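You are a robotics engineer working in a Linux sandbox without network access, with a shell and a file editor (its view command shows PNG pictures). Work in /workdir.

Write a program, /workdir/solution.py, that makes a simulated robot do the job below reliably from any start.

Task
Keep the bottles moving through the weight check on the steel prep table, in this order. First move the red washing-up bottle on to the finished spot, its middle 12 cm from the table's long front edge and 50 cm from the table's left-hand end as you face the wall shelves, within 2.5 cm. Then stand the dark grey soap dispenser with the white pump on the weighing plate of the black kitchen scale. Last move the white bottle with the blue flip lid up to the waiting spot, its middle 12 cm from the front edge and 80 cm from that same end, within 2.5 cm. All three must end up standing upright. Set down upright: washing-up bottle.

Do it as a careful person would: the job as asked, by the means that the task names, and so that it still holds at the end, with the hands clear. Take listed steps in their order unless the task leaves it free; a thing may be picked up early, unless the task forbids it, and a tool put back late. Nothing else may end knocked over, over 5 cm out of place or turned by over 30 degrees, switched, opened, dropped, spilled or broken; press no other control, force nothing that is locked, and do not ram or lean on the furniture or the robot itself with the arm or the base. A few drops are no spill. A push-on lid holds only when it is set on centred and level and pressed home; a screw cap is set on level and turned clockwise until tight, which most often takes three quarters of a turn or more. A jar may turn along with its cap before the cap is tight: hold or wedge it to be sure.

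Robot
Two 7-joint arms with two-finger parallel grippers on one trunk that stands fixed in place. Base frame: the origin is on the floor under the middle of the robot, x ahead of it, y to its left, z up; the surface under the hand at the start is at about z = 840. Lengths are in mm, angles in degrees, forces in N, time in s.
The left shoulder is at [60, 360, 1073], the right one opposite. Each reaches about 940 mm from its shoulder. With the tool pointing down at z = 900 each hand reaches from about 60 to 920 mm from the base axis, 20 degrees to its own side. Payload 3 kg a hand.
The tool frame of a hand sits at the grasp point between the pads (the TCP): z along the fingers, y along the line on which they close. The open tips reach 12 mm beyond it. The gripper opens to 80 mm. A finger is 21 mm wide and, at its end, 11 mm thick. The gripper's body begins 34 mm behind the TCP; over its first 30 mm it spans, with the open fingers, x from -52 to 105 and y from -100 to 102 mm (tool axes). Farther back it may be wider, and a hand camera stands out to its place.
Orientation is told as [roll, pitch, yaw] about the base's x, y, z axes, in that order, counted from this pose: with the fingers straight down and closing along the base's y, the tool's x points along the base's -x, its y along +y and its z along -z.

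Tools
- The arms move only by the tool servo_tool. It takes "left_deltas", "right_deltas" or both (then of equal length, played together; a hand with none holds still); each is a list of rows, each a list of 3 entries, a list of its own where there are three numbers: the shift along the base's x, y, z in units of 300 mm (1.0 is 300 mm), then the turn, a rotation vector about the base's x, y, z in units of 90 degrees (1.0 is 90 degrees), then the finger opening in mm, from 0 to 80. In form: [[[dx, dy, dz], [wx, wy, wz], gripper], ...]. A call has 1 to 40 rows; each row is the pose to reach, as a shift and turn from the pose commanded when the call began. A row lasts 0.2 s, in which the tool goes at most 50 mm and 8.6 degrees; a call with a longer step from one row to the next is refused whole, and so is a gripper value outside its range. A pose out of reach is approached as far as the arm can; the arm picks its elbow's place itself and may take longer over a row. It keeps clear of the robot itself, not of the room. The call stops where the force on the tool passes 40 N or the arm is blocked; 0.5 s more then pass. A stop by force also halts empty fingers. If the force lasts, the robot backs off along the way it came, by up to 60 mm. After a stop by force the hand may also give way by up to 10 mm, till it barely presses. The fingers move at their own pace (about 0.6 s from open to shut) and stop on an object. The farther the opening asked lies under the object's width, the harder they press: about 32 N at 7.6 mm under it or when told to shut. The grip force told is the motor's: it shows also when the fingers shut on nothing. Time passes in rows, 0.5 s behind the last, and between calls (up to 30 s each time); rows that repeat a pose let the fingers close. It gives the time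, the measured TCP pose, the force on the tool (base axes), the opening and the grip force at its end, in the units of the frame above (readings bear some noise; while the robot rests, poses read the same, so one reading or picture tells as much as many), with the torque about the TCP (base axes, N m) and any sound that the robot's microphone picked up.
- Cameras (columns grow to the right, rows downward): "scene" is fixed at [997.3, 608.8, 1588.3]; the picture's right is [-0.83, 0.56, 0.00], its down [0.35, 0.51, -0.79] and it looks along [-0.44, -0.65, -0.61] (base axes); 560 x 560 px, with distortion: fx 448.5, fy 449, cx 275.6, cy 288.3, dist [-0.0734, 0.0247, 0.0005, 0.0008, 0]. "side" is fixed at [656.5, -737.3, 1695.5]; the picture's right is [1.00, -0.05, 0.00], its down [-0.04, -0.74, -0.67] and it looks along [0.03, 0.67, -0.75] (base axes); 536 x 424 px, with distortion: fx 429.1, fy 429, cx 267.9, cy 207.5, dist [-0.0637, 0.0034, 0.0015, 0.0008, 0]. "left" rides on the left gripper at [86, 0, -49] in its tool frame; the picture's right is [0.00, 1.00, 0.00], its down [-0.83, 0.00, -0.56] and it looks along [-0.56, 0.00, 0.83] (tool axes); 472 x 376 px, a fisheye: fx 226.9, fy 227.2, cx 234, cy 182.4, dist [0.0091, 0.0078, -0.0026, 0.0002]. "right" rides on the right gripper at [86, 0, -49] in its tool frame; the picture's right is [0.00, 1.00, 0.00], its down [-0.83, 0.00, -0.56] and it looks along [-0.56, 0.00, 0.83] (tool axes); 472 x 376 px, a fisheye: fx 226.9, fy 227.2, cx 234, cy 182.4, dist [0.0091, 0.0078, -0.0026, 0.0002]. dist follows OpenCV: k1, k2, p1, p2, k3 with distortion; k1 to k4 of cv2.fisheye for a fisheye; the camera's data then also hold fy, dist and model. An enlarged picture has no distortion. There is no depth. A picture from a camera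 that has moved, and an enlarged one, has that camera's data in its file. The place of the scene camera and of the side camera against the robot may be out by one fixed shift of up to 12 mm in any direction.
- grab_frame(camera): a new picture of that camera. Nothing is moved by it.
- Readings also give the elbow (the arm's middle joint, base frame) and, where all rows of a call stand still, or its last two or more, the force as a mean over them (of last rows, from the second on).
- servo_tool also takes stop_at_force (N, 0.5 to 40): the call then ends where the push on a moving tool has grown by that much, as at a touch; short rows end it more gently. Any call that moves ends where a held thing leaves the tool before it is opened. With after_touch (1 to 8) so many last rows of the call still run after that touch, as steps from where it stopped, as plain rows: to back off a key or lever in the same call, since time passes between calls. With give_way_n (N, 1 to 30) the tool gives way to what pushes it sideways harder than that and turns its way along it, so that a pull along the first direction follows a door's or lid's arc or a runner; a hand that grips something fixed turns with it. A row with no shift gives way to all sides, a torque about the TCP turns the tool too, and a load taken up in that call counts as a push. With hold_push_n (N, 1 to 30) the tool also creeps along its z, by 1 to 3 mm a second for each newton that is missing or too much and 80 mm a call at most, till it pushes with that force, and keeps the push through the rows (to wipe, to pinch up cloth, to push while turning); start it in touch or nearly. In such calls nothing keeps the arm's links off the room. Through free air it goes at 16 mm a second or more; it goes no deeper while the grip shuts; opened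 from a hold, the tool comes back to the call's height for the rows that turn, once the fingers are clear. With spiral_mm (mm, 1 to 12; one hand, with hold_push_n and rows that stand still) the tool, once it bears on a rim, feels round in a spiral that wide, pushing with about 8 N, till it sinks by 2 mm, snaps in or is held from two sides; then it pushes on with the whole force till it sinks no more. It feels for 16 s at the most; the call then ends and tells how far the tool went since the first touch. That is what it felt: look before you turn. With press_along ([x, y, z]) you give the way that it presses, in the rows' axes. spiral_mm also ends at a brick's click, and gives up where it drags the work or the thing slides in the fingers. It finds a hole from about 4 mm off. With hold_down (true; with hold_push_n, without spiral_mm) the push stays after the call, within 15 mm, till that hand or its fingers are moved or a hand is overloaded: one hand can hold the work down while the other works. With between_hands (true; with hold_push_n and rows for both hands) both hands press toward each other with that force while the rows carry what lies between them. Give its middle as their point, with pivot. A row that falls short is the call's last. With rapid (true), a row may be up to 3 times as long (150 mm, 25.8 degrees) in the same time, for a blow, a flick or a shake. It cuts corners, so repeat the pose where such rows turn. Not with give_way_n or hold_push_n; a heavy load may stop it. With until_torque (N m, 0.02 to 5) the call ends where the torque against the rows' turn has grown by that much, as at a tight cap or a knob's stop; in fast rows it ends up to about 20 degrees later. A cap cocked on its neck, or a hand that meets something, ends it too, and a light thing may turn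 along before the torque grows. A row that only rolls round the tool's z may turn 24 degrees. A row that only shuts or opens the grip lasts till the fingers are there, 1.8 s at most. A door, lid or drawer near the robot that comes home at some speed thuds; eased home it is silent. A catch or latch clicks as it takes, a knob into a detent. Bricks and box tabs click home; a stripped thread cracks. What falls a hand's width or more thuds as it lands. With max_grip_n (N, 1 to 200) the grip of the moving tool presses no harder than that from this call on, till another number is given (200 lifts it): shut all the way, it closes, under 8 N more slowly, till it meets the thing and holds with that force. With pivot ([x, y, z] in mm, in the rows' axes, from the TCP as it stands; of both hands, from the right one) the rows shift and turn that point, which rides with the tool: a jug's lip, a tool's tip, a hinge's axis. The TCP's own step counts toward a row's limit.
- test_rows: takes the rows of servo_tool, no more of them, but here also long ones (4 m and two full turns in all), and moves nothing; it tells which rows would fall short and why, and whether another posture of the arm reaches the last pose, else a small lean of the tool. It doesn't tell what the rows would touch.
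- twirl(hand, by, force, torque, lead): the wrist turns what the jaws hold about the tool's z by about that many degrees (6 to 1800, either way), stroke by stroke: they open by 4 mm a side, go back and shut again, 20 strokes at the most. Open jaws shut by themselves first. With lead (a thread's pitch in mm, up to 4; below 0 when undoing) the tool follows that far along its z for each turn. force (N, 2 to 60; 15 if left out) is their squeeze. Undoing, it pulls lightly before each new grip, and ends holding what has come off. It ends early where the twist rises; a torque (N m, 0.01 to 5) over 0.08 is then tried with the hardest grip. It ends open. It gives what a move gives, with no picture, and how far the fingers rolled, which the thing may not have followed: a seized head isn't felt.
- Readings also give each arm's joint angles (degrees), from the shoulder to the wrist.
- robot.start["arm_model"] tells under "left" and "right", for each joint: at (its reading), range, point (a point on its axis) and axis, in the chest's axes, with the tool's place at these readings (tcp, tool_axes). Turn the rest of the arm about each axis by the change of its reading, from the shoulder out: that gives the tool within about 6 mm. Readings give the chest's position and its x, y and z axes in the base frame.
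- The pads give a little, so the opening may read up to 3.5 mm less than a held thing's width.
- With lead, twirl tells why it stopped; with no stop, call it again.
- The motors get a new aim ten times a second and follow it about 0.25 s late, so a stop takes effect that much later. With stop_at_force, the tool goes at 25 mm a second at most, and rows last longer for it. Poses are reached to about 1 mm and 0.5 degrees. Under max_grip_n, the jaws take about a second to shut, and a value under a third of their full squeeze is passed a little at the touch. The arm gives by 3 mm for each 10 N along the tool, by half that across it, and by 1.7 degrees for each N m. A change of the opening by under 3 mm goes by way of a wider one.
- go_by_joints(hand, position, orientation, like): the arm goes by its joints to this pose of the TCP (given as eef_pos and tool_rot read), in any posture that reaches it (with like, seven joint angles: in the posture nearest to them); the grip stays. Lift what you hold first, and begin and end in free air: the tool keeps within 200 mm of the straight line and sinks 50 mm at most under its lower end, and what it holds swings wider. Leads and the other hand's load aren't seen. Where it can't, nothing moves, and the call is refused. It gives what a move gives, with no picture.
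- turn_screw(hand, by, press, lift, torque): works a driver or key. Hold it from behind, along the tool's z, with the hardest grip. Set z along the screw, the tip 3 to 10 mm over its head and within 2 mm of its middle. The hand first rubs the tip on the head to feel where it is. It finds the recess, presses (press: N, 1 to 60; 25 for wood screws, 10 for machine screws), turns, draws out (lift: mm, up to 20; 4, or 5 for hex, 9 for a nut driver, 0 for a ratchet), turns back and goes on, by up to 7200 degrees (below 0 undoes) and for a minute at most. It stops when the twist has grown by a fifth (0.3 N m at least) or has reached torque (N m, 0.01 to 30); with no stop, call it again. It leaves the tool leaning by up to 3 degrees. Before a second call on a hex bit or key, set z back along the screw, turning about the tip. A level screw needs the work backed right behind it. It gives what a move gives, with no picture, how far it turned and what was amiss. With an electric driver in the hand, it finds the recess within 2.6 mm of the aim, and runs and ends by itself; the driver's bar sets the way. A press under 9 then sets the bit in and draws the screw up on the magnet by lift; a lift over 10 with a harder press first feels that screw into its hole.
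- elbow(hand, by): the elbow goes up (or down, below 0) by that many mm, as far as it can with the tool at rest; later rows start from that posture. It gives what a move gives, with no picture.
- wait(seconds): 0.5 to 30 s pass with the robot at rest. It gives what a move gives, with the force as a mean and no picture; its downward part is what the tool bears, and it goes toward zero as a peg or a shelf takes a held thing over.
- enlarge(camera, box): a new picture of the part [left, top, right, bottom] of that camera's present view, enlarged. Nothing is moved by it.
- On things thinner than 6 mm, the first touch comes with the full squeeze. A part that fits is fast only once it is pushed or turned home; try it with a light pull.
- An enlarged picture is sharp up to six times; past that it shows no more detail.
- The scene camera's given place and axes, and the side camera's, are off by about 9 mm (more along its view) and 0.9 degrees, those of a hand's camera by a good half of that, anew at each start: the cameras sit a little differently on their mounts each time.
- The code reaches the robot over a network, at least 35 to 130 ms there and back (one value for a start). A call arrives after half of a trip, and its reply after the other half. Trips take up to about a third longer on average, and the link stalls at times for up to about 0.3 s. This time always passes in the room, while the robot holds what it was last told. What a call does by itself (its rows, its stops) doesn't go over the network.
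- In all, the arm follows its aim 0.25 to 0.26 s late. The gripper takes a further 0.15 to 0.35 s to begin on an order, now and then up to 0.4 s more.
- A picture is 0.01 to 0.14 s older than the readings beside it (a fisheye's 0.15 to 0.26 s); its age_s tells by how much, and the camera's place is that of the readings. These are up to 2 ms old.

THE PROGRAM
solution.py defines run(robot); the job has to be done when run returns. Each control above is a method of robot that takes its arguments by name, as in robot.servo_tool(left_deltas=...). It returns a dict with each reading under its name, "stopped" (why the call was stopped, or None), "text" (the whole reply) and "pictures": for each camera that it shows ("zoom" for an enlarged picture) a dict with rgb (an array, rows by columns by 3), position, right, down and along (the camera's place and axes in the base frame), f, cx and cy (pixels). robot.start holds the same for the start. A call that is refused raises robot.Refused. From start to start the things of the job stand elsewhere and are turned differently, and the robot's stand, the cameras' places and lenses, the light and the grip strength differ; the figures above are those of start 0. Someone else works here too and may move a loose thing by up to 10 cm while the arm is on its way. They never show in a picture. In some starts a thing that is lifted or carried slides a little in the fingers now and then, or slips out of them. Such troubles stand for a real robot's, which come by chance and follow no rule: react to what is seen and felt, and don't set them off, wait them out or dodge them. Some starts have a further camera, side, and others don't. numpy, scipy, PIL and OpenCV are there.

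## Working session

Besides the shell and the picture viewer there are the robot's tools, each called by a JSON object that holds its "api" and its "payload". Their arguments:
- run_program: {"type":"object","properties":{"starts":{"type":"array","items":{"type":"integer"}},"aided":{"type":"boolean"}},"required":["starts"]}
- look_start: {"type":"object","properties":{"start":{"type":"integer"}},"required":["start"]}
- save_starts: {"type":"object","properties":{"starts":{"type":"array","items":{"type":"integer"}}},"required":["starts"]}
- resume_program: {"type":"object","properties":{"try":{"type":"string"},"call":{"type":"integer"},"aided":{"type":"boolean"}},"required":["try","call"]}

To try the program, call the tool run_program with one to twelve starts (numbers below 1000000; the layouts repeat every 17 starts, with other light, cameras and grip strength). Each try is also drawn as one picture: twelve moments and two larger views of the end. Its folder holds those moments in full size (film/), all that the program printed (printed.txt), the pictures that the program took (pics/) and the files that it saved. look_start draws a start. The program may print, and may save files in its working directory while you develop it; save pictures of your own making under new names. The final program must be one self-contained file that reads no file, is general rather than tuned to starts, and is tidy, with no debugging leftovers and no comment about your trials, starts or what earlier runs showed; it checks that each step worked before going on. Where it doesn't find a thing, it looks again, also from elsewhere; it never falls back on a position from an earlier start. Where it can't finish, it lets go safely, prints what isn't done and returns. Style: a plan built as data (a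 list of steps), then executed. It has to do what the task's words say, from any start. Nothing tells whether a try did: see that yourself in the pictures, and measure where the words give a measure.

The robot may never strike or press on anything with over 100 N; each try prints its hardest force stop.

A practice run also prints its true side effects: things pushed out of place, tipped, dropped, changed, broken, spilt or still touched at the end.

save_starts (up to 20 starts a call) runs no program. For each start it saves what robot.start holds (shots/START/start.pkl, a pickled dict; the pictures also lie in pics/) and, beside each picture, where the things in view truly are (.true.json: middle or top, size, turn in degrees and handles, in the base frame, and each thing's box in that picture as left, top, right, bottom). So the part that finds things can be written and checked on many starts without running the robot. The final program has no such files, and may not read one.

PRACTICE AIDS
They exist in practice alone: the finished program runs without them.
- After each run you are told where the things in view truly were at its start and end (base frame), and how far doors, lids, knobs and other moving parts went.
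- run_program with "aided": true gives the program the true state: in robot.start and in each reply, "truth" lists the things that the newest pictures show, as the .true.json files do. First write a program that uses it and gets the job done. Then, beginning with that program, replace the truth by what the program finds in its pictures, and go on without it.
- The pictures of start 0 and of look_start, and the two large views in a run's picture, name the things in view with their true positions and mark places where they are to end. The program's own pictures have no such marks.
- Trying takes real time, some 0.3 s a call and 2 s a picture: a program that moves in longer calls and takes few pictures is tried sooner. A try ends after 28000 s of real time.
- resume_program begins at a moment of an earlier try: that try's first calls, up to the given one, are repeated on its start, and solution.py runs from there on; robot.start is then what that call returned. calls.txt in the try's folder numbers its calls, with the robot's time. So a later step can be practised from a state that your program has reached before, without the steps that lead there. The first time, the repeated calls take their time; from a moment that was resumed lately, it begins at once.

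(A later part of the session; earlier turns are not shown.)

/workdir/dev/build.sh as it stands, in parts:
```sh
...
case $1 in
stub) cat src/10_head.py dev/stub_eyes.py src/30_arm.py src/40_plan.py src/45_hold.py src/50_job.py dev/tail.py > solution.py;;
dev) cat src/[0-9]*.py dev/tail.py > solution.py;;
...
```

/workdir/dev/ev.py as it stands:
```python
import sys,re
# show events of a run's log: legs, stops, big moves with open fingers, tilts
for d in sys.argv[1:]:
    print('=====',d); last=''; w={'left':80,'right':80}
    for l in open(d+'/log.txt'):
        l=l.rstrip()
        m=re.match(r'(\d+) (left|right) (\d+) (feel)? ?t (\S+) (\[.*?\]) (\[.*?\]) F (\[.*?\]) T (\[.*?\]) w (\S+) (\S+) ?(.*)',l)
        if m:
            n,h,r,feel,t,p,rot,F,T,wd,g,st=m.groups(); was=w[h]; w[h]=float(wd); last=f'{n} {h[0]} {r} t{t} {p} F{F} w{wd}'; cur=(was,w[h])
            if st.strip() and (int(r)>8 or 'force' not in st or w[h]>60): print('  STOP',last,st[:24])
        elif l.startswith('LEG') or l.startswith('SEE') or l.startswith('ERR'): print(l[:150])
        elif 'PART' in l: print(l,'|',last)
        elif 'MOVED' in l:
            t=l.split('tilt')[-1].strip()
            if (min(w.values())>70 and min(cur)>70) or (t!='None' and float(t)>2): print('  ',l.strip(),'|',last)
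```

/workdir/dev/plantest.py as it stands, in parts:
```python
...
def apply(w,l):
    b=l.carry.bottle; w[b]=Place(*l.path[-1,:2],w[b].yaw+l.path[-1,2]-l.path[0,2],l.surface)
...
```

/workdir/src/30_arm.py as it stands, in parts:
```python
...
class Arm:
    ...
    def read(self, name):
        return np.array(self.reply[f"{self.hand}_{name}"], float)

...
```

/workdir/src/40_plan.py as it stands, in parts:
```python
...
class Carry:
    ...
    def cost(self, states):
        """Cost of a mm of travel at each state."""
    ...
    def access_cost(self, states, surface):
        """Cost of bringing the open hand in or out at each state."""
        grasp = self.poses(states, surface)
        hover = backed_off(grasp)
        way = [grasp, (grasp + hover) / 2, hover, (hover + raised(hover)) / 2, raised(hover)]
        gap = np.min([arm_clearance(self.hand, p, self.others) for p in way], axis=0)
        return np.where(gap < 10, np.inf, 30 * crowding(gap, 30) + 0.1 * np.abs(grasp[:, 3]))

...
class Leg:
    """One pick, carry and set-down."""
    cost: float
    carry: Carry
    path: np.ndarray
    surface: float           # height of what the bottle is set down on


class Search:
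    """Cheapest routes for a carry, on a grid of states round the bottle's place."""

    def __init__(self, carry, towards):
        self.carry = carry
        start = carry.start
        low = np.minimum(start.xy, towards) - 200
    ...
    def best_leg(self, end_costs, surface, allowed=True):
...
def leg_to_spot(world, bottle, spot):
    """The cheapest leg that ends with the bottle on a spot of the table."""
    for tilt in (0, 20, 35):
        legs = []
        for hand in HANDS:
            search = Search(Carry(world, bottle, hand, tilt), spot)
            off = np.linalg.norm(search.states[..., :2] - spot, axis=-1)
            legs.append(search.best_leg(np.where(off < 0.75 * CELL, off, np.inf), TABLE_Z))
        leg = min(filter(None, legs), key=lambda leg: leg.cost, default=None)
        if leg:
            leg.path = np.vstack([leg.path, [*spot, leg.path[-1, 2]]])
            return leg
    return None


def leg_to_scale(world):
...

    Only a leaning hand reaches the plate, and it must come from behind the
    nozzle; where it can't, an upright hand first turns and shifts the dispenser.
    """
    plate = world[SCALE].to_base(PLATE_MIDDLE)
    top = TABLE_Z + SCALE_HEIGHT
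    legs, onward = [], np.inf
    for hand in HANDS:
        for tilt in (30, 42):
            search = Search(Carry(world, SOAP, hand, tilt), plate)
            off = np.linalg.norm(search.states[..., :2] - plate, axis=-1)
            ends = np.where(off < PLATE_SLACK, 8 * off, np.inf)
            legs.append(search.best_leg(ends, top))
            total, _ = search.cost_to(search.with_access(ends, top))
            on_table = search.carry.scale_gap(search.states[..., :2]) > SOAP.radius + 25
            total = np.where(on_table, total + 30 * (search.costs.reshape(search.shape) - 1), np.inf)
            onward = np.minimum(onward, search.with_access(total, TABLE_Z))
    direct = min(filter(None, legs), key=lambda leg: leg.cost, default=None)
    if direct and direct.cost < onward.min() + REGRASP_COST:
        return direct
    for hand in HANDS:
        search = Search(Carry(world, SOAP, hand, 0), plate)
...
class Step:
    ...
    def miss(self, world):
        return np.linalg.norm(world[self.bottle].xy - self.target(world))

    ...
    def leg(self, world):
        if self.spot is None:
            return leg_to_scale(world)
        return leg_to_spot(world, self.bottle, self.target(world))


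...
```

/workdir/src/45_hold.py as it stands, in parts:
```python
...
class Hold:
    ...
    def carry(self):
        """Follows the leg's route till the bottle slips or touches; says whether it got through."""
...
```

View /workdir/runs/010_start20/film.png

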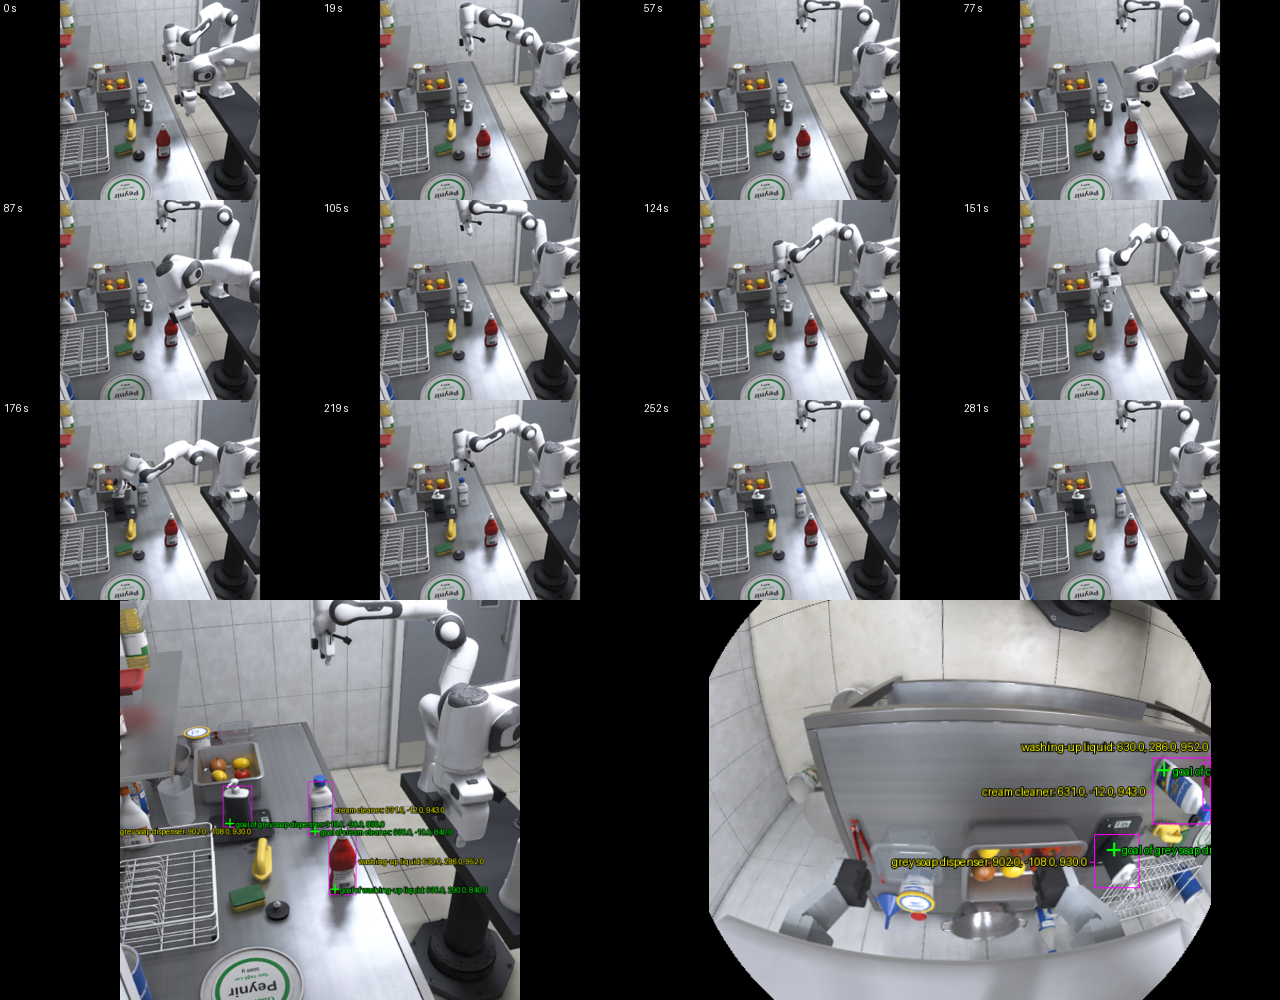

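{"api": "run_program", "payload": {"starts": [19,21,22,24,25,26,27,28,29,30,31,32]}}

```text
start 19: the program ran to its end; ended at 248 s after 117 calls; force stops 0; side effects: none; picture: runs/011_start19/film.png
truly, at the start (base frame, mm): washing-up liquid middle [763.0, 278.0, 952.0], turned 0.0 degrees; front of the prep table top [690.0, -130.0, 840.0], turned 0.0 degrees; grey soap dispenser middle [752.0, -67.0, 912.0], turned 91.0 degrees; kitchen scale pan top [968.0, -140.0, 858.0], turned -90.0 degrees; cream cleaner middle [669.0, -363.0, 943.0], turned 0.0 degrees; cream cleaner flip lid middle [669.0, -363.0, 1050.0], turned to -0.0 degrees (shut 0.0, open 150.0); soap pump middle [758.0, -70.0, 1006.0], slid to -0.0 (shut 0.0, open 13.0)
truly, at the end (base frame, mm): washing-up liquid middle [678.0, 241.0, 952.0], turned 0.0 degrees; front of the prep table top [690.0, -130.0, 840.0], turned 0.0 degrees; grey soap dispenser middle [947.0, -157.0, 930.0], turned 91.0 degrees; kitchen scale pan top [968.0, -140.0, 858.0], turned -90.0 degrees; cream cleaner middle [680.0, -58.0, 943.0], turned 1.0 degrees
truly, parts that move: cream cleaner flip lid turns from 0 (shut) to 150 (open) degrees: -0 at the start, -0 to 0.4 on the way, -0 at the end; soap pump slides from 0 (shut) to 13 (open) mm: -0 at the start, -0 to -0 on the way, -0 at the end; kitchen scale tare button slides from 0 (shut) to 2 (open) mm: -0 at the start, -0 to -0 on the way, -0 at the end; spray bottle trigger turns from 0 (shut) to 20 (open) degrees: -0 at the start, -0 to -0 on the way, -0 at the end
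Done: the red washing-up bottle stands on the finished spot, 1 mm from its middle.
Done: the soap dispenser stands on the scale's weighing plate, 29 mm from its middle.
Done: the white bottle stands on the waiting spot, 1 mm from its middle.
calls 117 legs 3 t 248.4 real 423

start 21: the program ran to its end; ended at 315 s after 139 calls; force stops 0; side effects: none; picture: runs/011_start21/film.png
truly, at the start (base frame, mm): washing-up liquid middle [672.0, -32.0, 952.0], turned 0.0 degrees; front of the prep table top [640.0, -130.0, 840.0], turned 0.0 degrees; grey soap dispenser middle [615.0, -143.0, 912.0], turned 34.0 degrees; kitchen scale pan top [918.0, -140.0, 858.0], turned -90.0 degrees; cream cleaner middle [602.0, -328.0, 943.0], turned 0.0 degrees; cream cleaner flip lid middle [602.0, -328.0, 1050.0], turned to -0.0 degrees (shut 0.0, open 150.0); soap pump middle [616.0, -150.0, 1006.0], slid to -0.0 (shut 0.0, open 13.0); scrubbing brush middle [849.0, 97.0, 882.0], turned 80.0 degrees; kitchen scale tare button middle [814.0, -195.0, 859.0], slid to -0.0 (shut 0.0, open 2.0); sink plug middle [830.0, 290.0, 858.0], turned 0.0 degrees
truly, at the end (base frame, mm): washing-up liquid middle [630.0, 233.0, 952.0], turned -1.0 degrees; front of the prep table top [640.0, -130.0, 840.0], turned 0.0 degrees; grey soap dispenser middle [914.0, -146.0, 930.0], turned 108.0 degrees; kitchen scale pan top [918.0, -140.0, 858.0], turned -90.0 degrees; cream cleaner middle [630.0, -66.0, 943.0], turned 0.0 degrees
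truly, parts that move: cream cleaner flip lid turns from 0 (shut) to 150 (open) degrees: -0 at the start, -0 to 0.2 on the way, 0 at the end; soap pump slides from 0 (shut) to 13 (open) mm: -0 at the start, -0 to 0.1 on the way, -0 at the end; kitchen scale tare button slides from 0 (shut) to 2 (open) mm: -0 at the start, -0 to -0 on the way, -0 at the end; spray bottle trigger turns from 0 (shut) to 20 (open) degrees: -0 at the start, -0 to -0 on the way, -0 at the end
Done: the red washing-up bottle stands on the finished spot, 4 mm from its middle.
Done: the soap dispenser stands on the scale's weighing plate, 7 mm from its middle.
Done: the white bottle stands on the waiting spot, 2 mm from its middle.
calls 139 legs 4 t 314.5 real 604

start 22: the program ran to its end; ended at 396 s after 199 calls; force stops 0; side effects: none; picture: runs/011_start22/film.png
truly, at the start (base frame, mm): washing-up liquid middle [658.0, -39.0, 952.0], turned 0.0 degrees; front of the prep table top [640.0, -130.0, 840.0], turned 0.0 degrees; grey soap dispenser middle [688.0, -335.0, 912.0], turned 45.0 degrees; kitchen scale pan top [918.0, -140.0, 858.0], turned -90.0 degrees; cream cleaner middle [554.0, -375.0, 943.0], turned 0.0 degrees; cream cleaner flip lid middle [554.0, -375.0, 1050.0], turned to -0.0 degrees (shut 0.0, open 150.0); soap pump middle [690.0, -341.0, 1006.0], slid to -0.0 (shut 0.0, open 13.0); scrubbing brush middle [849.0, 97.0, 882.0], turned 80.0 degrees; sink plug middle [830.0, 290.0, 858.0], turned 0.0 degrees; sponge middle [910.0, 230.0, 856.0]
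truly, at the end (base frame, mm): washing-up liquid middle [632.0, 236.0, 952.0], turned 0.0 degrees; front of the prep table top [640.0, -130.0, 840.0], turned 0.0 degrees; grey soap dispenser middle [907.0, -136.0, 930.0], turned 39.0 degrees; kitchen scale pan top [918.0, -140.0, 858.0], turned -90.0 degrees; cream cleaner middle [632.0, -64.0, 943.0], turned -11.0 degrees
truly, parts that move: cream cleaner flip lid turns from 0 (shut) to 150 (open) degrees: -0 at the start, -0 to 0.4 on the way, -0 at the end; soap pump slides from 0 (shut) to 13 (open) mm: -0 at the start, -0 to -0 on the way, -0 at the end; kitchen scale tare button slides from 0 (shut) to 2 (open) mm: -0 at the start, -0 to -0 on the way, -0 at the end; spray bottle trigger turns from 0 (shut) to 20 (open) degrees: -0 at the start, -0 to -0 on the way, -0 at the end
Done: the red washing-up bottle stands on the finished spot, 2 mm from its middle.
Done: the soap dispenser stands on the scale's weighing plate, 12 mm from its middle.
Done: the white bottle stands on the waiting spot, 3 mm from its middle.
calls 199 legs 8 t 395.6 real 733

start 24: the program ran to its end; ended at 535 s after 267 calls; force stops 0; side effects: none; picture: runs/011_start24/film.png
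truly, at the start (base frame, mm): washing-up liquid middle [716.0, 70.0, 952.0], turned 0.0 degrees; front of the prep table top [640.0, -130.0, 840.0], turned 0.0 degrees; grey soap dispenser middle [638.0, -329.0, 912.0], turned -109.0 degrees; kitchen scale pan top [918.0, -140.0, 858.0], turned -90.0 degrees; cream cleaner middle [573.0, -433.0, 943.0], turned 0.0 degrees; cream cleaner flip lid middle [573.0, -433.0, 1050.0], turned to -0.0 degrees (shut 0.0, open 150.0); soap pump middle [633.0, -324.0, 1006.0], slid to -0.0 (shut 0.0, open 13.0); scrubbing brush middle [849.0, 97.0, 882.0], turned 80.0 degrees
truly, at the end (base frame, mm): washing-up liquid middle [630.0, 242.0, 952.0], turned -1.0 degrees; front of the prep table top [640.0, -130.0, 840.0], turned 0.0 degrees; grey soap dispenser middle [924.0, -129.0, 930.0], turned -171.0 degrees; kitchen scale pan top [918.0, -140.0, 858.0], turned -90.0 degrees; cream cleaner middle [629.0, -58.0, 943.0], turned -10.0 degrees
truly, parts that move: cream cleaner flip lid turns from 0 (shut) to 150 (open) degrees: -0 at the start, -0 to 0.5 on the way, -0 at the end; soap pump slides from 0 (shut) to 13 (open) mm: -0 at the start, -0 to 0.1 on the way, -0 at the end; kitchen scale tare button slides from 0 (shut) to 2 (open) mm: -0 at the start, -0 to -0 on the way, -0 at the end; spray bottle trigger turns from 0 (shut) to 20 (open) degrees: -0 at the start, -0 to -0 on the way, -0 at the end
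Done: the red washing-up bottle stands on the finished spot, 1 mm from its middle.
Done: the soap dispenser stands on the scale's weighing plate, 12 mm from its middle.
Done: the white bottle stands on the waiting spot, 3 mm from its middle.
calls 267 legs 10 t 535.0 real 890

start 25: the program ran to its end; ended at 294 s after 134 calls; force stops 0; side effects: none; picture: runs/011_start25/film.png
truly, at the start (base frame, mm): washing-up liquid middle [708.0, 102.0, 952.0], turned 0.0 degrees; front of the prep table top [640.0, -180.0, 840.0], turned 0.0 degrees; grey soap dispenser middle [716.0, -136.0, 912.0], turned -127.0 degrees; kitchen scale pan top [918.0, -190.0, 858.0], turned -90.0 degrees; cream cleaner middle [607.0, -357.0, 943.0], turned 0.0 degrees; cream cleaner flip lid middle [607.0, -357.0, 1050.0], turned to -0.0 degrees (shut 0.0, open 150.0); soap pump middle [713.0, -130.0, 1006.0], slid to -0.0 (shut 0.0, open 13.0); kitchen scale tare button middle [814.0, -245.0, 859.0], slid to -0.0 (shut 0.0, open 2.0); sink plug middle [830.0, 240.0, 858.0], turned 0.0 degrees; tomato middle [870.0, -430.0, 869.0], turned 0.0 degrees; scrubbing brush middle [849.0, 47.0, 882.0], turned 80.0 degrees; tomato middle [870.0, -520.0, 869.0], turned 80.0 degrees; sponge middle [910.0, 180.0, 856.0]; kitchen scale middle [900.0, -190.0, 849.0], turned -90.0 degrees; steel pan middle [920.0, -520.0, 890.0], turned -90.0 degrees; lemon middle [870.0, -610.0, 872.0], turned 160.0 degrees
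truly, at the end (base frame, mm): washing-up liquid middle [631.0, 185.0, 952.0], turned 0.0 degrees; front of the prep table top [640.0, -180.0, 840.0], turned 0.0 degrees; grey soap dispenser middle [911.0, -194.0, 930.0], turned -158.0 degrees; kitchen scale pan top [918.0, -190.0, 858.0], turned -90.0 degrees; cream cleaner middle [631.0, -115.0, 943.0], turned -2.0 degrees
truly, parts that move: cream cleaner flip lid turns from 0 (shut) to 150 (open) degrees: -0 at the start, -0 to 0.4 on the way, -0 at the end; soap pump slides from 0 (shut) to 13 (open) mm: -0 at the start, -0 to 0.1 on the way, -0 at the end; kitchen scale tare button slides from 0 (shut) to 2 (open) mm: -0 at the start, -0 to -0 on the way, -0 at the end; spray bottle trigger turns from 0 (shut) to 20 (open) degrees: -0 at the start, -0 to -0 on the way, -0 at the end
Done: the red washing-up bottle stands on the finished spot, 3 mm from its middle.
Done: the soap dispenser stands on the scale's weighing plate, 10 mm from its middle.
Done: the white bottle stands on the waiting spot, 3 mm from its middle.
calls 134 legs 4 t 293.5 real 545

start 26: the program ran to its end; ended at 288 s after 118 calls; force stops 0; side effects: none; picture: runs/011_start26/film.png
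truly, at the start (base frame, mm): washing-up liquid middle [550.0, 87.0, 952.0], turned 0.0 degrees; front of the prep table top [640.0, -130.0, 840.0], turned 0.0 degrees; grey soap dispenser middle [715.0, -186.0, 912.0], turned 56.0 degrees; kitchen scale pan top [918.0, -140.0, 858.0], turned -90.0 degrees; cream cleaner middle [562.0, -371.0, 943.0], turned 0.0 degrees; cream cleaner flip lid middle [562.0, -371.0, 1050.0], turned to -0.0 degrees (shut 0.0, open 150.0); soap pump middle [718.0, -192.0, 1006.0], slid to -0.0 (shut 0.0, open 13.0); scrubbing brush middle [849.0, 97.0, 882.0], turned 80.0 degrees; sink plug middle [830.0, 290.0, 858.0], turned 0.0 degrees
truly, at the end (base frame, mm): washing-up liquid middle [632.0, 239.0, 952.0], turned 0.0 degrees; front of the prep table top [640.0, -130.0, 840.0], turned 0.0 degrees; grey soap dispenser middle [928.0, -141.0, 930.0], turned 56.0 degrees; kitchen scale pan top [918.0, -140.0, 858.0], turned -90.0 degrees; cream cleaner middle [633.0, -59.0, 943.0], turned -2.0 degrees
truly, parts that move: cream cleaner flip lid turns from 0 (shut) to 150 (open) degrees: -0 at the start, -0 to 0.4 on the way, -0 at the end; soap pump slides from 0 (shut) to 13 (open) mm: -0 at the start, -0 to -0 on the way, -0 at the end; kitchen scale tare button slides from 0 (shut) to 2 (open) mm: -0 at the start, -0 to -0 on the way, -0 at the end; spray bottle trigger turns from 0 (shut) to 20 (open) degrees: -0 at the start, -0 to -0 on the way, -0 at the end
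Done: the red washing-up bottle stands on the finished spot, 0 mm from its middle.
Done: the soap dispenser stands on the scale's weighing plate, 9 mm from its middle.
Done: the white bottle stands on the waiting spot, 2 mm from its middle.
calls 118 legs 3 t 287.6 real 576

start 27: the program ran to its end; ended at 267 s after 118 calls; force stops 0; side effects: none; picture: runs/011_start27/film.png
truly, at the start (base frame, mm): washing-up liquid middle [715.0, 119.0, 952.0], turned 0.0 degrees; front of the prep table top [640.0, -130.0, 840.0], turned 0.0 degrees; grey soap dispenser middle [565.0, -109.0, 912.0], turned 178.0 degrees; kitchen scale pan top [918.0, -140.0, 858.0], turned -90.0 degrees; cream cleaner middle [722.0, -515.0, 943.0], turned 0.0 degrees; cream cleaner flip lid middle [722.0, -515.0, 1050.0], turned to -0.0 degrees (shut 0.0, open 150.0); soap pump middle [568.0, -103.0, 1006.0], slid to -0.0 (shut 0.0, open 13.0); kitchen scale tare button middle [814.0, -195.0, 859.0], slid to -0.0 (shut 0.0, open 2.0); tomato middle [870.0, -380.0, 869.0], turned 0.0 degrees; tomato middle [870.0, -470.0, 869.0], turned 80.0 degrees; scrubbing brush middle [849.0, 97.0, 882.0], turned 80.0 degrees; steel pan middle [920.0, -470.0, 890.0], turned -90.0 degrees; sink plug middle [830.0, 290.0, 858.0], turned 0.0 degrees; lemon middle [870.0, -560.0, 872.0], turned 160.0 degrees; kitchen scale middle [900.0, -140.0, 849.0], turned -90.0 degrees; tomato middle [960.0, -390.0, 870.0], turned 40.0 degrees
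truly, at the end (base frame, mm): washing-up liquid middle [632.0, 233.0, 952.0], turned 0.0 degrees; front of the prep table top [640.0, -130.0, 840.0], turned 0.0 degrees; grey soap dispenser middle [912.0, -140.0, 930.0], turned 178.0 degrees; kitchen scale pan top [918.0, -140.0, 858.0], turned -90.0 degrees; cream cleaner middle [632.0, -64.0, 943.0], turned 1.0 degrees
truly, parts that move: cream cleaner flip lid turns from 0 (shut) to 150 (open) degrees: -0 at the start, -0 to 0.3 on the way, -0 at the end; soap pump slides from 0 (shut) to 13 (open) mm: -0 at the start, -0 to -0 on the way, -0 at the end; kitchen scale tare button slides from 0 (shut) to 2 (open) mm: -0 at the start, -0 to -0 on the way, -0 at the end; spray bottle trigger turns from 0 (shut) to 20 (open) degrees: -0 at the start, -0 to -0 on the way, -0 at the end
Done: the red washing-up bottle stands on the finished spot, 4 mm from its middle.
Done: the soap dispenser stands on the scale's weighing plate, 7 mm from its middle.
Done: the white bottle stands on the waiting spot, 1 mm from its middle.
calls 118 legs 3 t 266.6 real 477

start 28: the program ran to its end; ended at 253 s after 117 calls; force stops 0; side effects: none; picture: runs/011_start28/film.png
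truly, at the start (base frame, mm): washing-up liquid middle [574.0, 229.0, 952.0], turned 0.0 degrees; front of the prep table top [640.0, -80.0, 840.0], turned 0.0 degrees; grey soap dispenser middle [693.0, -75.0, 912.0], turned 152.0 degrees; kitchen scale pan top [918.0, -90.0, 858.0], turned -90.0 degrees; cream cleaner middle [559.0, -186.0, 943.0], turned 0.0 degrees; cream cleaner flip lid middle [559.0, -186.0, 1050.0], turned to -0.0 degrees (shut 0.0, open 150.0); soap pump middle [698.0, -71.0, 1006.0], slid to -0.0 (shut 0.0, open 13.0); kitchen scale tare button middle [814.0, -145.0, 859.0], slid to -0.0 (shut 0.0, open 2.0); sink plug middle [830.0, 340.0, 858.0], turned 0.0 degrees; scrubbing brush middle [849.0, 147.0, 882.0], turned 80.0 degrees; tomato middle [870.0, -330.0, 869.0], turned 0.0 degrees
truly, at the end (base frame, mm): washing-up liquid middle [631.0, 294.0, 952.0], turned 4.0 degrees; front of the prep table top [640.0, -80.0, 840.0], turned 0.0 degrees; grey soap dispenser middle [902.0, -91.0, 930.0], turned 171.0 degrees; kitchen scale pan top [918.0, -90.0, 858.0], turned -90.0 degrees; cream cleaner middle [631.0, -4.0, 943.0], turned -2.0 degrees
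truly, parts that move: cream cleaner flip lid turns from 0 (shut) to 150 (open) degrees: -0 at the start, -0 to 0.3 on the way, -0 at the end; soap pump slides from 0 (shut) to 13 (open) mm: -0 at the start, -0 to -0 on the way, -0 at the end; kitchen scale tare button slides from 0 (shut) to 2 (open) mm: -0 at the start, -0 to -0 on the way, -0 at the end; spray bottle trigger turns from 0 (shut) to 20 (open) degrees: -0 at the start, -0 to -0 on the way, -0 at the end
Done: the red washing-up bottle stands on the finished spot, 1 mm from its middle.
Done: the soap dispenser stands on the scale's weighing plate, 19 mm from its middle.
Done: the white bottle stands on the waiting spot, 1 mm from its middle.
calls 117 legs 3 t 252.9 real 485

start 29: the program ran to its end; ended at 255 s after 117 calls; force stops 0; side effects: none; picture: runs/011_start29/film.png
truly, at the start (base frame, mm): washing-up liquid middle [644.0, 100.0, 952.0], turned 0.0 degrees; front of the prep table top [690.0, -180.0, 840.0], turned 0.0 degrees; grey soap dispenser middle [672.0, -396.0, 912.0], turned -170.0 degrees; kitchen scale pan top [968.0, -190.0, 858.0], turned -90.0 degrees; cream cleaner middle [585.0, -200.0, 943.0], turned 0.0 degrees; cream cleaner flip lid middle [585.0, -200.0, 1050.0], turned to -0.0 degrees (shut 0.0, open 150.0); soap pump middle [674.0, -390.0, 1006.0], slid to -0.0 (shut 0.0, open 13.0)
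truly, at the end (base frame, mm): washing-up liquid middle [679.0, 188.0, 952.0], turned 0.0 degrees; front of the prep table top [690.0, -180.0, 840.0], turned 0.0 degrees; grey soap dispenser middle [941.0, -188.0, 930.0], turned -170.0 degrees; kitchen scale pan top [968.0, -190.0, 858.0], turned -90.0 degrees; cream cleaner middle [679.0, -112.0, 943.0], turned 0.0 degrees
truly, parts that move: cream cleaner flip lid turns from 0 (shut) to 150 (open) degrees: -0 at the start, -0 to 0.4 on the way, -0 at the end; soap pump slides from 0 (shut) to 13 (open) mm: -0 at the start, -0 to -0 on the way, -0 at the end; kitchen scale tare button slides from 0 (shut) to 2 (open) mm: -0 at the start, -0 to -0 on the way, -0 at the end; spray bottle trigger turns from 0 (shut) to 20 (open) degrees: -0 at the start, -0 to -0 on the way, -0 at the end
Done: the red washing-up bottle stands on the finished spot, 1 mm from its middle.
Done: the soap dispenser stands on the scale's weighing plate, 29 mm from its middle.
Done: the white bottle stands on the waiting spot, 0 mm from its middle.
calls 117 legs 3 t 254.7 real 485

start 30: the program ran to its end; ended at 292 s after 138 calls; force stops 0; side effects: none; picture: runs/011_start30/film.png
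truly, at the start (base frame, mm): washing-up liquid middle [568.0, 40.0, 952.0], turned 0.0 degrees; front of the prep table top [640.0, -180.0, 840.0], turned 0.0 degrees; grey soap dispenser middle [589.0, -78.0, 912.0], turned 20.0 degrees; kitchen scale pan top [918.0, -190.0, 858.0], turned -90.0 degrees; cream cleaner middle [572.0, -324.0, 943.0], turned 0.0 degrees; cream cleaner flip lid middle [572.0, -324.0, 1050.0], turned to -0.0 degrees (shut 0.0, open 150.0); soap pump middle [588.0, -85.0, 1006.0], slid to -0.0 (shut 0.0, open 13.0); sink plug middle [830.0, 240.0, 858.0], turned 0.0 degrees; kitchen scale tare button middle [814.0, -245.0, 859.0], slid to -0.0 (shut 0.0, open 2.0); scrubbing brush middle [849.0, 47.0, 882.0], turned 80.0 degrees; sponge middle [910.0, 180.0, 856.0]; tomato middle [870.0, -430.0, 869.0], turned 0.0 degrees
truly, at the end (base frame, mm): washing-up liquid middle [631.0, 186.0, 952.0], turned 1.0 degrees; front of the prep table top [640.0, -180.0, 840.0], turned 0.0 degrees; grey soap dispenser middle [926.0, -194.0, 930.0], turned 94.0 degrees; kitchen scale pan top [918.0, -190.0, 858.0], turned -90.0 degrees; cream cleaner middle [634.0, -110.0, 943.0], turned -1.0 degrees
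truly, parts that move: cream cleaner flip lid turns from 0 (shut) to 150 (open) degrees: -0 at the start, -0 to -0 on the way, -0 at the end; soap pump slides from 0 (shut) to 13 (open) mm: -0 at the start, -0 to 0.1 on the way, -0 at the end; kitchen scale tare button slides from 0 (shut) to 2 (open) mm: -0 at the start, -0 to -0 on the way, -0 at the end; spray bottle trigger turns from 0 (shut) to 20 (open) degrees: -0 at the start, -0 to -0 on the way, -0 at the end
Done: the red washing-up bottle stands on the finished spot, 0 mm from its middle.
Done: the soap dispenser stands on the scale's weighing plate, 8 mm from its middle.
Done: the white bottle stands on the waiting spot, 3 mm from its middle.
calls 138 legs 4 t 291.9 real 559

start 31: the program ran to its end; ended at 352 s after 170 calls; force stops 0; side effects: none; picture: runs/011_start31/film.png
truly, at the start (base frame, mm): washing-up liquid middle [576.0, 179.0, 952.0], turned 0.0 degrees; front of the prep table top [640.0, -130.0, 840.0], turned 0.0 degrees; grey soap dispenser middle [567.0, -264.0, 912.0], turned -170.0 degrees; kitchen scale pan top [918.0, -140.0, 858.0], turned -90.0 degrees; cream cleaner middle [675.0, -287.0, 943.0], turned 0.0 degrees; soap pump middle [569.0, -258.0, 1006.0], slid to -0.0 (shut 0.0, open 13.0); cream cleaner flip lid middle [675.0, -287.0, 1050.0], turned to -0.0 degrees (shut 0.0, open 150.0); scrubbing brush middle [849.0, 97.0, 882.0], turned 80.0 degrees; sink plug middle [830.0, 290.0, 858.0], turned 0.0 degrees; sponge middle [910.0, 230.0, 856.0]
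truly, at the end (base frame, mm): washing-up liquid middle [633.0, 240.0, 952.0], turned 0.0 degrees; front of the prep table top [640.0, -130.0, 840.0], turned 0.0 degrees; grey soap dispenser middle [914.0, -143.0, 930.0], turned 174.0 degrees; kitchen scale pan top [918.0, -140.0, 858.0], turned -90.0 degrees; cream cleaner middle [633.0, -62.0, 943.0], turned 1.0 degrees
truly, parts that move: soap pump slides from 0 (shut) to 13 (open) mm: -0 at the start, -0 to -0 on the way, -0 at the end; cream cleaner flip lid turns from 0 (shut) to 150 (open) degrees: -0 at the start, -0 to 0.3 on the way, 0 at the end; kitchen scale tare button slides from 0 (shut) to 2 (open) mm: -0 at the start, -0 to -0 on the way, -0 at the end; spray bottle trigger turns from 0 (shut) to 20 (open) degrees: -0 at the start, -0 to -0 on the way, -0 at the end
Done: the red washing-up bottle stands on the finished spot, 2 mm from its middle.
Done: the soap dispenser stands on the scale's weighing plate, 6 mm from its middle.
Done: the white bottle stands on the waiting spot, 2 mm from its middle.
calls 170 legs 6 t 351.9 real 616

start 32: the program ran to its end; ended at 293 s after 137 calls; force stops 0; side effects: none; picture: runs/011_start32/film.png
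truly, at the start (base frame, mm): washing-up liquid middle [611.0, 82.0, 952.0], turned 0.0 degrees; front of the prep table top [690.0, -180.0, 840.0], turned 0.0 degrees; grey soap dispenser middle [632.0, -305.0, 912.0], turned 25.0 degrees; kitchen scale pan top [968.0, -190.0, 858.0], turned -90.0 degrees; cream cleaner middle [805.0, -320.0, 943.0], turned 0.0 degrees; soap pump middle [632.0, -312.0, 1006.0], slid to -0.0 (shut 0.0, open 13.0); cream cleaner flip lid middle [805.0, -320.0, 1050.0], turned to -0.0 degrees (shut 0.0, open 150.0); sink plug middle [880.0, 240.0, 858.0], turned 0.0 degrees; scrubbing brush middle [899.0, 47.0, 882.0], turned 80.0 degrees
truly, at the end (base frame, mm): washing-up liquid middle [679.0, 191.0, 952.0], turned 0.0 degrees; front of the prep table top [690.0, -180.0, 840.0], turned 0.0 degrees; grey soap dispenser middle [946.0, -185.0, 930.0], turned 115.0 degrees; kitchen scale pan top [968.0, -190.0, 858.0], turned -90.0 degrees; cream cleaner middle [680.0, -111.0, 943.0], turned 2.0 degrees
truly, parts that move: soap pump slides from 0 (shut) to 13 (open) mm: -0 at the start, -0 to -0 on the way, -0 at the end; cream cleaner flip lid turns from 0 (shut) to 150 (open) degrees: -0 at the start, -0 to -0 on the way, -0 at the end; kitchen scale tare button slides from 0 (shut) to 2 (open) mm: -0 at the start, -0 to -0 on the way, -0 at the end; spray bottle trigger turns from 0 (shut) to 20 (open) degrees: -0 at the start, -0 to -0 on the way, -0 at the end
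Done: the red washing-up bottle stands on the finished spot, 3 mm from its middle.
Done: the soap dispenser stands on the scale's weighing plate, 24 mm from its middle.
Done: the white bottle stands on the waiting spot, 2 mm from its middle.
calls 137 legs 4 t 293.3 real 555
```

```bash
cd /workdir; python3 dev/ev.py runs/011_start{22,24,25,31} | cut -c1-140; grep -H "^SEE" runs/011*/log.txt; grep -h "see table" runs/011*/log.txt | sed 's/.*840.0) //'; for k in "find kitch" "find red" "find white" "find soap" "follow red" "follow white" "follow soap"; do echo $k $(grep -h "see $k" runs/01[01]*/log.txt | sed 's/.* q //' | cut -d' ' -f1 | sort -n | head -3); done; for k in red white soap; do echo $k $(grep -h "see between_fingers $k" runs/01[01]*/log.txt | awk '{print $NF}' | sort -n | head -3); done
```

```text
===== runs/011_start22
LEG ('red w', 'left', 0, 287, [[659, -38, 2], [632, 235, 2]]) 2.0s
LEG ('white', 'right', 0, 269, [[555, -372, 41], [570, -372, 41], [622, -505, 41]]) 3.7s
LEG ('white', 'right', 0, 283, [[553, -374, 41], [568, -374, 41], [622, -505, 41]]) 3.6s
  STOP 70 r 20 t155.9 [562.8, -373.1, 1047.3] F[0.3, 0.3, 0.0] w42.0 stopped in row 3 (right 
LEG ('white', 'right', 0, 220, [[562, -373, 39], [577, -388, 39], [622, -505, 39]]) 4.0s
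  STOP 87 r 20 t181.2 [577.6, -388.9, 1046.9] F[0.7, 0.5, -0.1] w41.7 stopped in row 5 (right 
LEG ('white', 'right', 0, 152, [[578, -387, 37], [622, -505, 37]]) 4.2s
LEG ('soap ', 'right', 42, 503, [[688, -333, -25], [733, -168, -25], [808, -123, -25], [913, -138, -25]]) 4.5s
  STOP 131 r 12 t264.4 [912.7, -138.2, 1010.0] F[0.9, -0.5, -2.9] w26.4 stopped in row 4 (right 
LEG ('white', 'right', 0, 452, [[623, -502, 37], [632, -65, 37]]) 0.3s
LEG ('white', 'right', 0, 452, [[622, -501, 35], [632, -65, 35]]) 0.4s
===== runs/011_start24
LEG ('red w', 'left', 0, 212, [[715, 71, 5], [630, 243, 5]]) 1.2s
LEG ('white', 'right', 0, 99, [[572, -434, -45], [620, -497, -45]]) 6.0s
LEG ('soap ', 'right', 0, 1106, [[636, -331, 132], [711, -256, 42]]) 3.5s
  STOP 76 r 23 t179.8 [690.2, -279.6, 996.7] F[0.2, -0.8, -4.1] w26.2 stopped in row 18 (right
LEG ('soap ', 'right', 42, 388, [[690, -277, 40], [735, -172, 40], [780, -127, 40], [855, -127, 40], [915, -142, 40]]) 2.8s
  STOP 109 r 13 t242.8 [694.6, -269.3, 995.5] F[-1.0, 0.4, -0.2] w29.8 stopped in row 3 (right 
LEG ('soap ', 'right', 42, 433, [[695, -269, 40], [740, -164, 40], [800, -119, 40], [920, -134, 40]]) 1.1s
  STOP 136 r 12 t295.1 [921.1, -132.0, 1004.5] F[0.0, -0.9, -2.4] w26.8 stopped in row 6 (right 
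LEG ('white', 'right', 0, 457, [[619, -498, -45], [630, -57, -45]]) 0.4s
  STOP 165 r 40 t355.3 [624.7, -323.6, 1045.8] F[0.5, 0.0, 0.3] w42.0 stopped in row 23 (right
LEG ('white', 'right', 0, 285, [[626, -323, 43], [630, -57, 43]]) 0.4s
  STOP 182 r 34 t382.5 [627.4, -266.7, 1043.9] F[-0.3, -0.7, -4.5] w38.9 stopped in row 9 (right 
LEG ('white', 'right', 0, 222, [[626, -266, 43], [630, -57, 43]]) 0.4s
  STOP 212 r 27 t439.3 [629.2, -236.2, 1045.8] F[0.8, 0.7, 0.3] w42.7 stopped in row 5 (right 
LEG ('white', 'right', 0, 189, [[629, -236, 39], [630, -57, 39]]) 0.3s
LEG ('white', 'right', 0, 189, [[629, -238, 35], [630, -57, 35]]) 0.3s
===== runs/011_start25
LEG ('red w', 'left', 0, 114, [[708, 102, 0], [630, 185, 0]]) 1.4s
  STOP 25 l 15 t71.1 [694.3, 113.9, 1053.0] F[-0.1, -1.4, 1.4] w33.9 stopped in row 4 (left h
LEG ('red w', 'left', 0, 106, [[695, 111, 6], [630, 185, 6]]) 1.7s
LEG ('soap ', 'right', 30, 393, [[718, -133, 71], [763, -163, 41], [913, -193, 41]]) 0.8s
  STOP 82 r 11 t170.6 [912.5, -192.5, 1004.7] F[0.5, -0.4, -2.5] w27.1 stopped in row 6 (right 
LEG ('white', 'right', 0, 264, [[608, -353, 43], [632, -115, 43]]) 0.4s
===== runs/011_start31
LEG ('red w', 'left', 0, 91, [[577, 179, 0], [632, 239, 0]]) 1.6s
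LEG ('red w', 'left', 0, 93, [[576, 179, 2], [632, 239, 2]]) 1.4s
LEG ('white', 'right', 0, 158, [[675, -288, -45], [675, -333, -45], [622, -391, -45]]) 4.8s
LEG ('soap ', 'right', 0, 1044, [[568, -265, 72], [688, -145, 57]]) 3.2s
LEG ('soap ', 'right', 42, 291, [[689, -144, 57], [854, -129, 57], [914, -144, 57]]) 1.3s
  STOP 117 r 12 t240.2 [914.9, -144.1, 1010.4] F[0.3, 0.7, -2.9] w26.4 stopped in row 4 (right 
LEG ('white', 'right', 0, 349, [[622, -391, -43], [632, -61, -43]]) 1.4s
[0.76 0.58 0.49 0.37 0.45]
[0.73 0.56 0.58 0.39 0.43]
[0.69 0.57 0.63 0.38 0.41]
[0.65 0.58 0.68 0.4  0.43]
[0.74 0.58 0.76 0.59 0.43]
[0.69 0.64 0.63 0.4  0.47]
[0.72 0.58 0.55 0.37 0.42]
[0.67 0.42 0.69 0.55 0.46]
[0.68 0.61 0.47 0.52 0.49]
[0.72 0.51 0.72 0.56 0.5 ]
[0.75 0.65 0.67 0.43 0.47]
[0.76 0.6  0.45 0.46 0.48]
find kitch 0.52 0.55 0.55
find red 0.45 0.48 0.48
find white 0.38 0.39 0.39
find soap 0.52 0.54 0.54
follow red 0.52 0.55 0.55
follow white 0.44 0.46 0.47
follow soap 0.33 0.35 0.36
red 0.34 0.38 0.39
white 0.31 0.33 0.34
soap 0.27 0.3 0.3
```

```bash
cd /workdir; cat dev/plantest.py; grep -h -o '"kitchen scale pan": {[^}]*}' runs/009_start2/v004.json | head -1
```

```text
import json,glob,time,sys
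exec(''.join(open(f'/workdir/src/{f}').read() for f in ['10_head.py','30_arm.py','40_plan.py']))
NAMES={'washing-up liquid':RED,'grey soap dispenser':SOAP,'cream cleaner':WHITE}
def world_of(s):
    T={}
    for f in glob.glob(f'/workdir/shots/{s}/pics/*.true.json'):
        for t in json.load(open(f))['things']: T[t['name']]=t
    w={b:Place(*T[n]['centre'][:2],T[n]['yaw']) for n,b in NAMES.items()}
    p=T['kitchen scale pan']['top']; w[SCALE]=Place(p[0]-18,p[1]); f=T['front of the prep table']['top']; w[TABLE]=Place(f[0]-130,f[1]+870)
    return w
def show(l,t):
    if l is None: print('   NONE'); return
    p=l.carry.straightened(l.path); print('  ',l.carry.bottle.name[:5],l.carry.hand,l.carry.tilt,round(l.cost),np.round(p).astype(int).tolist(),'%.1fs'%(time.time()-t))
def apply(w,l):
    b=l.carry.bottle; w[b]=Place(*l.path[-1,:2],w[b].yaw+l.path[-1,2]-l.path[0,2],l.surface)
PLAN=[Step(RED,'f',(120,500)),Step(SOAP,'s'),Step(WHITE,'w',(120,800))]
if __name__=='__main__':
  for s in ([int(a) for a in sys.argv[1:]] or range(17)):
    w=world_of(s); print(s,w[SCALE].to_base(PLATE_MIDDLE))
    for i,st in enumerate(PLAN):
      for k in range(5):
        if st.miss(w)<st.slack-9: break
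        t=time.time(); l=next_leg(w,st,PLAN[i+1:]); show(l,t)
        if l is None: break
        apply(w,l)
"kitchen scale pan": {"name": "kitchen scale pan", "top": [968.0, -140.0, 858.0], "size": [146.0, 140.0], "yaw": -90.0}
```

```bash
cd /workdir; python3 - <<'E'
s=open('src/40_plan.py').read()
s=s.replace('''    surface: float           # height of what the bottle is set down on
''','''    surface: float           # height of what the bottle is set down on

    def ending_near(self, target):
        """The leg, carried on towards a target for as long as there is room and reach."""
        states = np.linspace(self.path[-1], [*target, self.path[-1, 2]], 12)
        costs = self.carry.cost(states) + self.carry.access_cost(states, self.surface) / 30
        last = np.cumprod(costs < costs[0] + 6).sum() - 1
        return replace(self, path=np.vstack([self.path, states[last]]))
''')
s=s.replace('''        if leg:
            leg.path = np.vstack([leg.path, [*spot, leg.path[-1, 2]]])
            return leg
''','''        if leg:
            return leg.ending_near(spot)
''')
s=s.replace('''        for tilt in (30, 42):''','''        for tilt in (30, 42, 50):''').replace('8 * off, np.inf)','8 * off + 3 * tilt, np.inf)')
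s=s.replace('''            legs.append(search.best_leg(ends, top))
''','''            leg = search.best_leg(ends, top)
            legs.append(leg and leg.ending_near(plate))
''')
open('src/40_plan.py','w').write(s)
s=open('dev/plantest.py').read()
s=s.replace("apply(w,l)\n","apply(w,l)\n      print('   miss',round(st.miss(w)))\n") if "'   miss'" not in s else s
s=s.replace("def apply(w,l)\n      print('   miss',round(st.miss(w)))\n","def apply(w,l)")
open('dev/plantest.py','w').write(s)
E
export OMP_NUM_THREADS=1 OPENBLAS_NUM_THREADS=1; python3 dev/plantest.py | grep -v "red w" | grep -v "miss 0" | cut -c1-150
```

```text
0 [ 918. -190.]
   soap  right 30 428 [[687, -107, 12], [747, -167, 12], [918, -190, 12]] 1.2s
   white right 0 709 [[536, -447, -45], [566, -447, -45], [626, -222, -45], [630, -110, -45]] 0.7s
1 [ 918. -140.]
   soap  right 30 516 [[613, -150, 28], [838, -120, 28], [914, -136, 28]] 1.1s
   miss 6
   white right 0 388 [[698, -400, -45], [630, -60, -45]] 0.4s
2 [ 968. -140.]
   soap  right 50 584 [[752, -67, 3], [797, -112, 3], [957, -141, 3]] 1.0s
   miss 12
   white right 0 320 [[669, -363, -45], [680, -60, -45]] 0.3s
3 [918. -90.]
   white right 0 155 [[731, -180, -45], [620, -230, -45]] 2.4s
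   soap  right 30 644 [[723, 44, 88], [723, -46, 13], [873, -91, 13], [903, -91, 13]] 1.3s
   miss 15
   white right 0 236 [[620, -230, -45], [630, -10, -45]] 0.3s
4 [ 918. -140.]
   soap  left 0 1057 [[615, -143, -84], [630, -128, 6]] 2.3s
   soap  right 30 419 [[630, -128, 6], [855, -128, 6], [917, -141, 6]] 1.0s
   miss 2
   white right 0 294 [[602, -328, -45], [630, -60, -45]] 0.4s
5 [ 918. -140.]
   white right 0 245 [[554, -375, -45], [569, -375, -45], [620, -500, -45]] 4.5s
   soap  right 30 602 [[688, -335, -28], [733, -170, 2], [793, -125, 2], [915, -140, 2]] 1.6s
   miss 3
   white right 0 455 [[620, -500, -45], [630, -60, -45]] 0.6s
6 [ 918. -140.]
   soap  right 0 1303 [[706, -400, 25], [721, -385, 130]] 3.2s
   soap  right 30 627 [[721, -385, -5], [721, -190, 10], [781, -130, 10], [856, -130, 10], [917, -141, 10]] 1.5s
   miss 1
   white right 0 701 [[541, -482, -45], [571, -482, -45], [630, -60, -45]] 0.7s
7 [ 918. -140.]
   white right 0 100 [[573, -433, -45], [620, -500, -45]] 6.5s
   soap  right 0 1229 [[638, -329, 133], [713, -254, 28]] 3.0s
   soap  right 30 481 [[713, -254, 28], [728, -179, 28], [803, -119, 28], [914, -138, 28]] 1.6s
   miss 4
   white right 0 455 [[620, -500, -45], [630, -60, -45]] 0.6s
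8 [ 918. -190.]
   soap  right 30 476 [[716, -136, 70], [761, -166, 40], [917, -191, 40]] 1.3s
   miss 2
   white right 0 266 [[607, -357, -45], [630, -110, -45]] 0.4s
9 [ 918. -140.]
   soap  right 30 446 [[715, -186, -17], [805, -126, -2], [914, -141, -2]] 1.2s
   miss 4
   white right 0 393 [[562, -371, -45], [622, -281, -45], [630, -60, -45]] 0.5s
10 [ 918. -140.]
   soap  right 30 565 [[565, -109, 30], [914, -139, 30]] 1.5s
   miss 4
   white right 0 502 [[722, -515, -45], [630, -60, -45]] 0.6s
11 [918. -90.]
   soap  right 30 507 [[693, -75, 4], [843, -75, 19], [903, -90, 19]] 1.2s
   miss 15
   white left 0 274 [[559, -186, -45], [574, -186, -45], [630, -10, -45]] 0.5s
12 [ 968. -190.]
   soap  right 42 849 [[672, -396, 27], [807, -201, 42], [852, -171, 42], [951, -187, 27]] 1.3s
   miss 17
   white right 0 486 [[585, -200, -45], [615, -200, -45], [680, -110, -45]] 0.2s
13 [ 918. -190.]
   soap  left 0 1140 [[589, -78, -98], [634, -123, -8]] 2.3s
   soap  right 30 458 [[634, -123, -8], [859, -183, -8], [918, -190, -8]] 1.0s
   white right 0 255 [[572, -324, -45], [630, -110, -45]] 0.3s
14 [ 918. -140.]
   white right 0 157 [[675, -287, -45], [675, -332, -45], [620, -390, -45]] 4.9s
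   soap  right 0 1172 [[567, -264, 72], [702, -129, 27]] 3.1s
   soap  right 30 374 [[702, -129, 27], [852, -129, 27], [915, -142, 27]] 1.5s
   miss 3
   white right 0 349 [[620, -390, -45], [630, -60, -45]] 0.5s
15 [ 968. -190.]
   soap  right 0 1231 [[632, -305, -93], [737, -200, -18]] 2.3s
   soap  right 50 481 [[737, -200, -18], [857, -170, -18], [962, -185, -3], [966, -189, -3]] 1.0s
   miss 2
   white right 0 433 [[805, -320, -45], [790, -320, -45], [680, -110, -45]] 0.4s
16 [ 918. -140.]
   soap  left 0 1255 [[639, 61, -16], [714, -14, -76]] 2.9s
   soap  right 30 554 [[714, -14, 59], [729, -89, 29], [744, -104, 29], [913, -137, 29]] 1.4s
   miss 6
   white right 0 292 [[692, -312, -45], [630, -60, -45]] 0.4s
```

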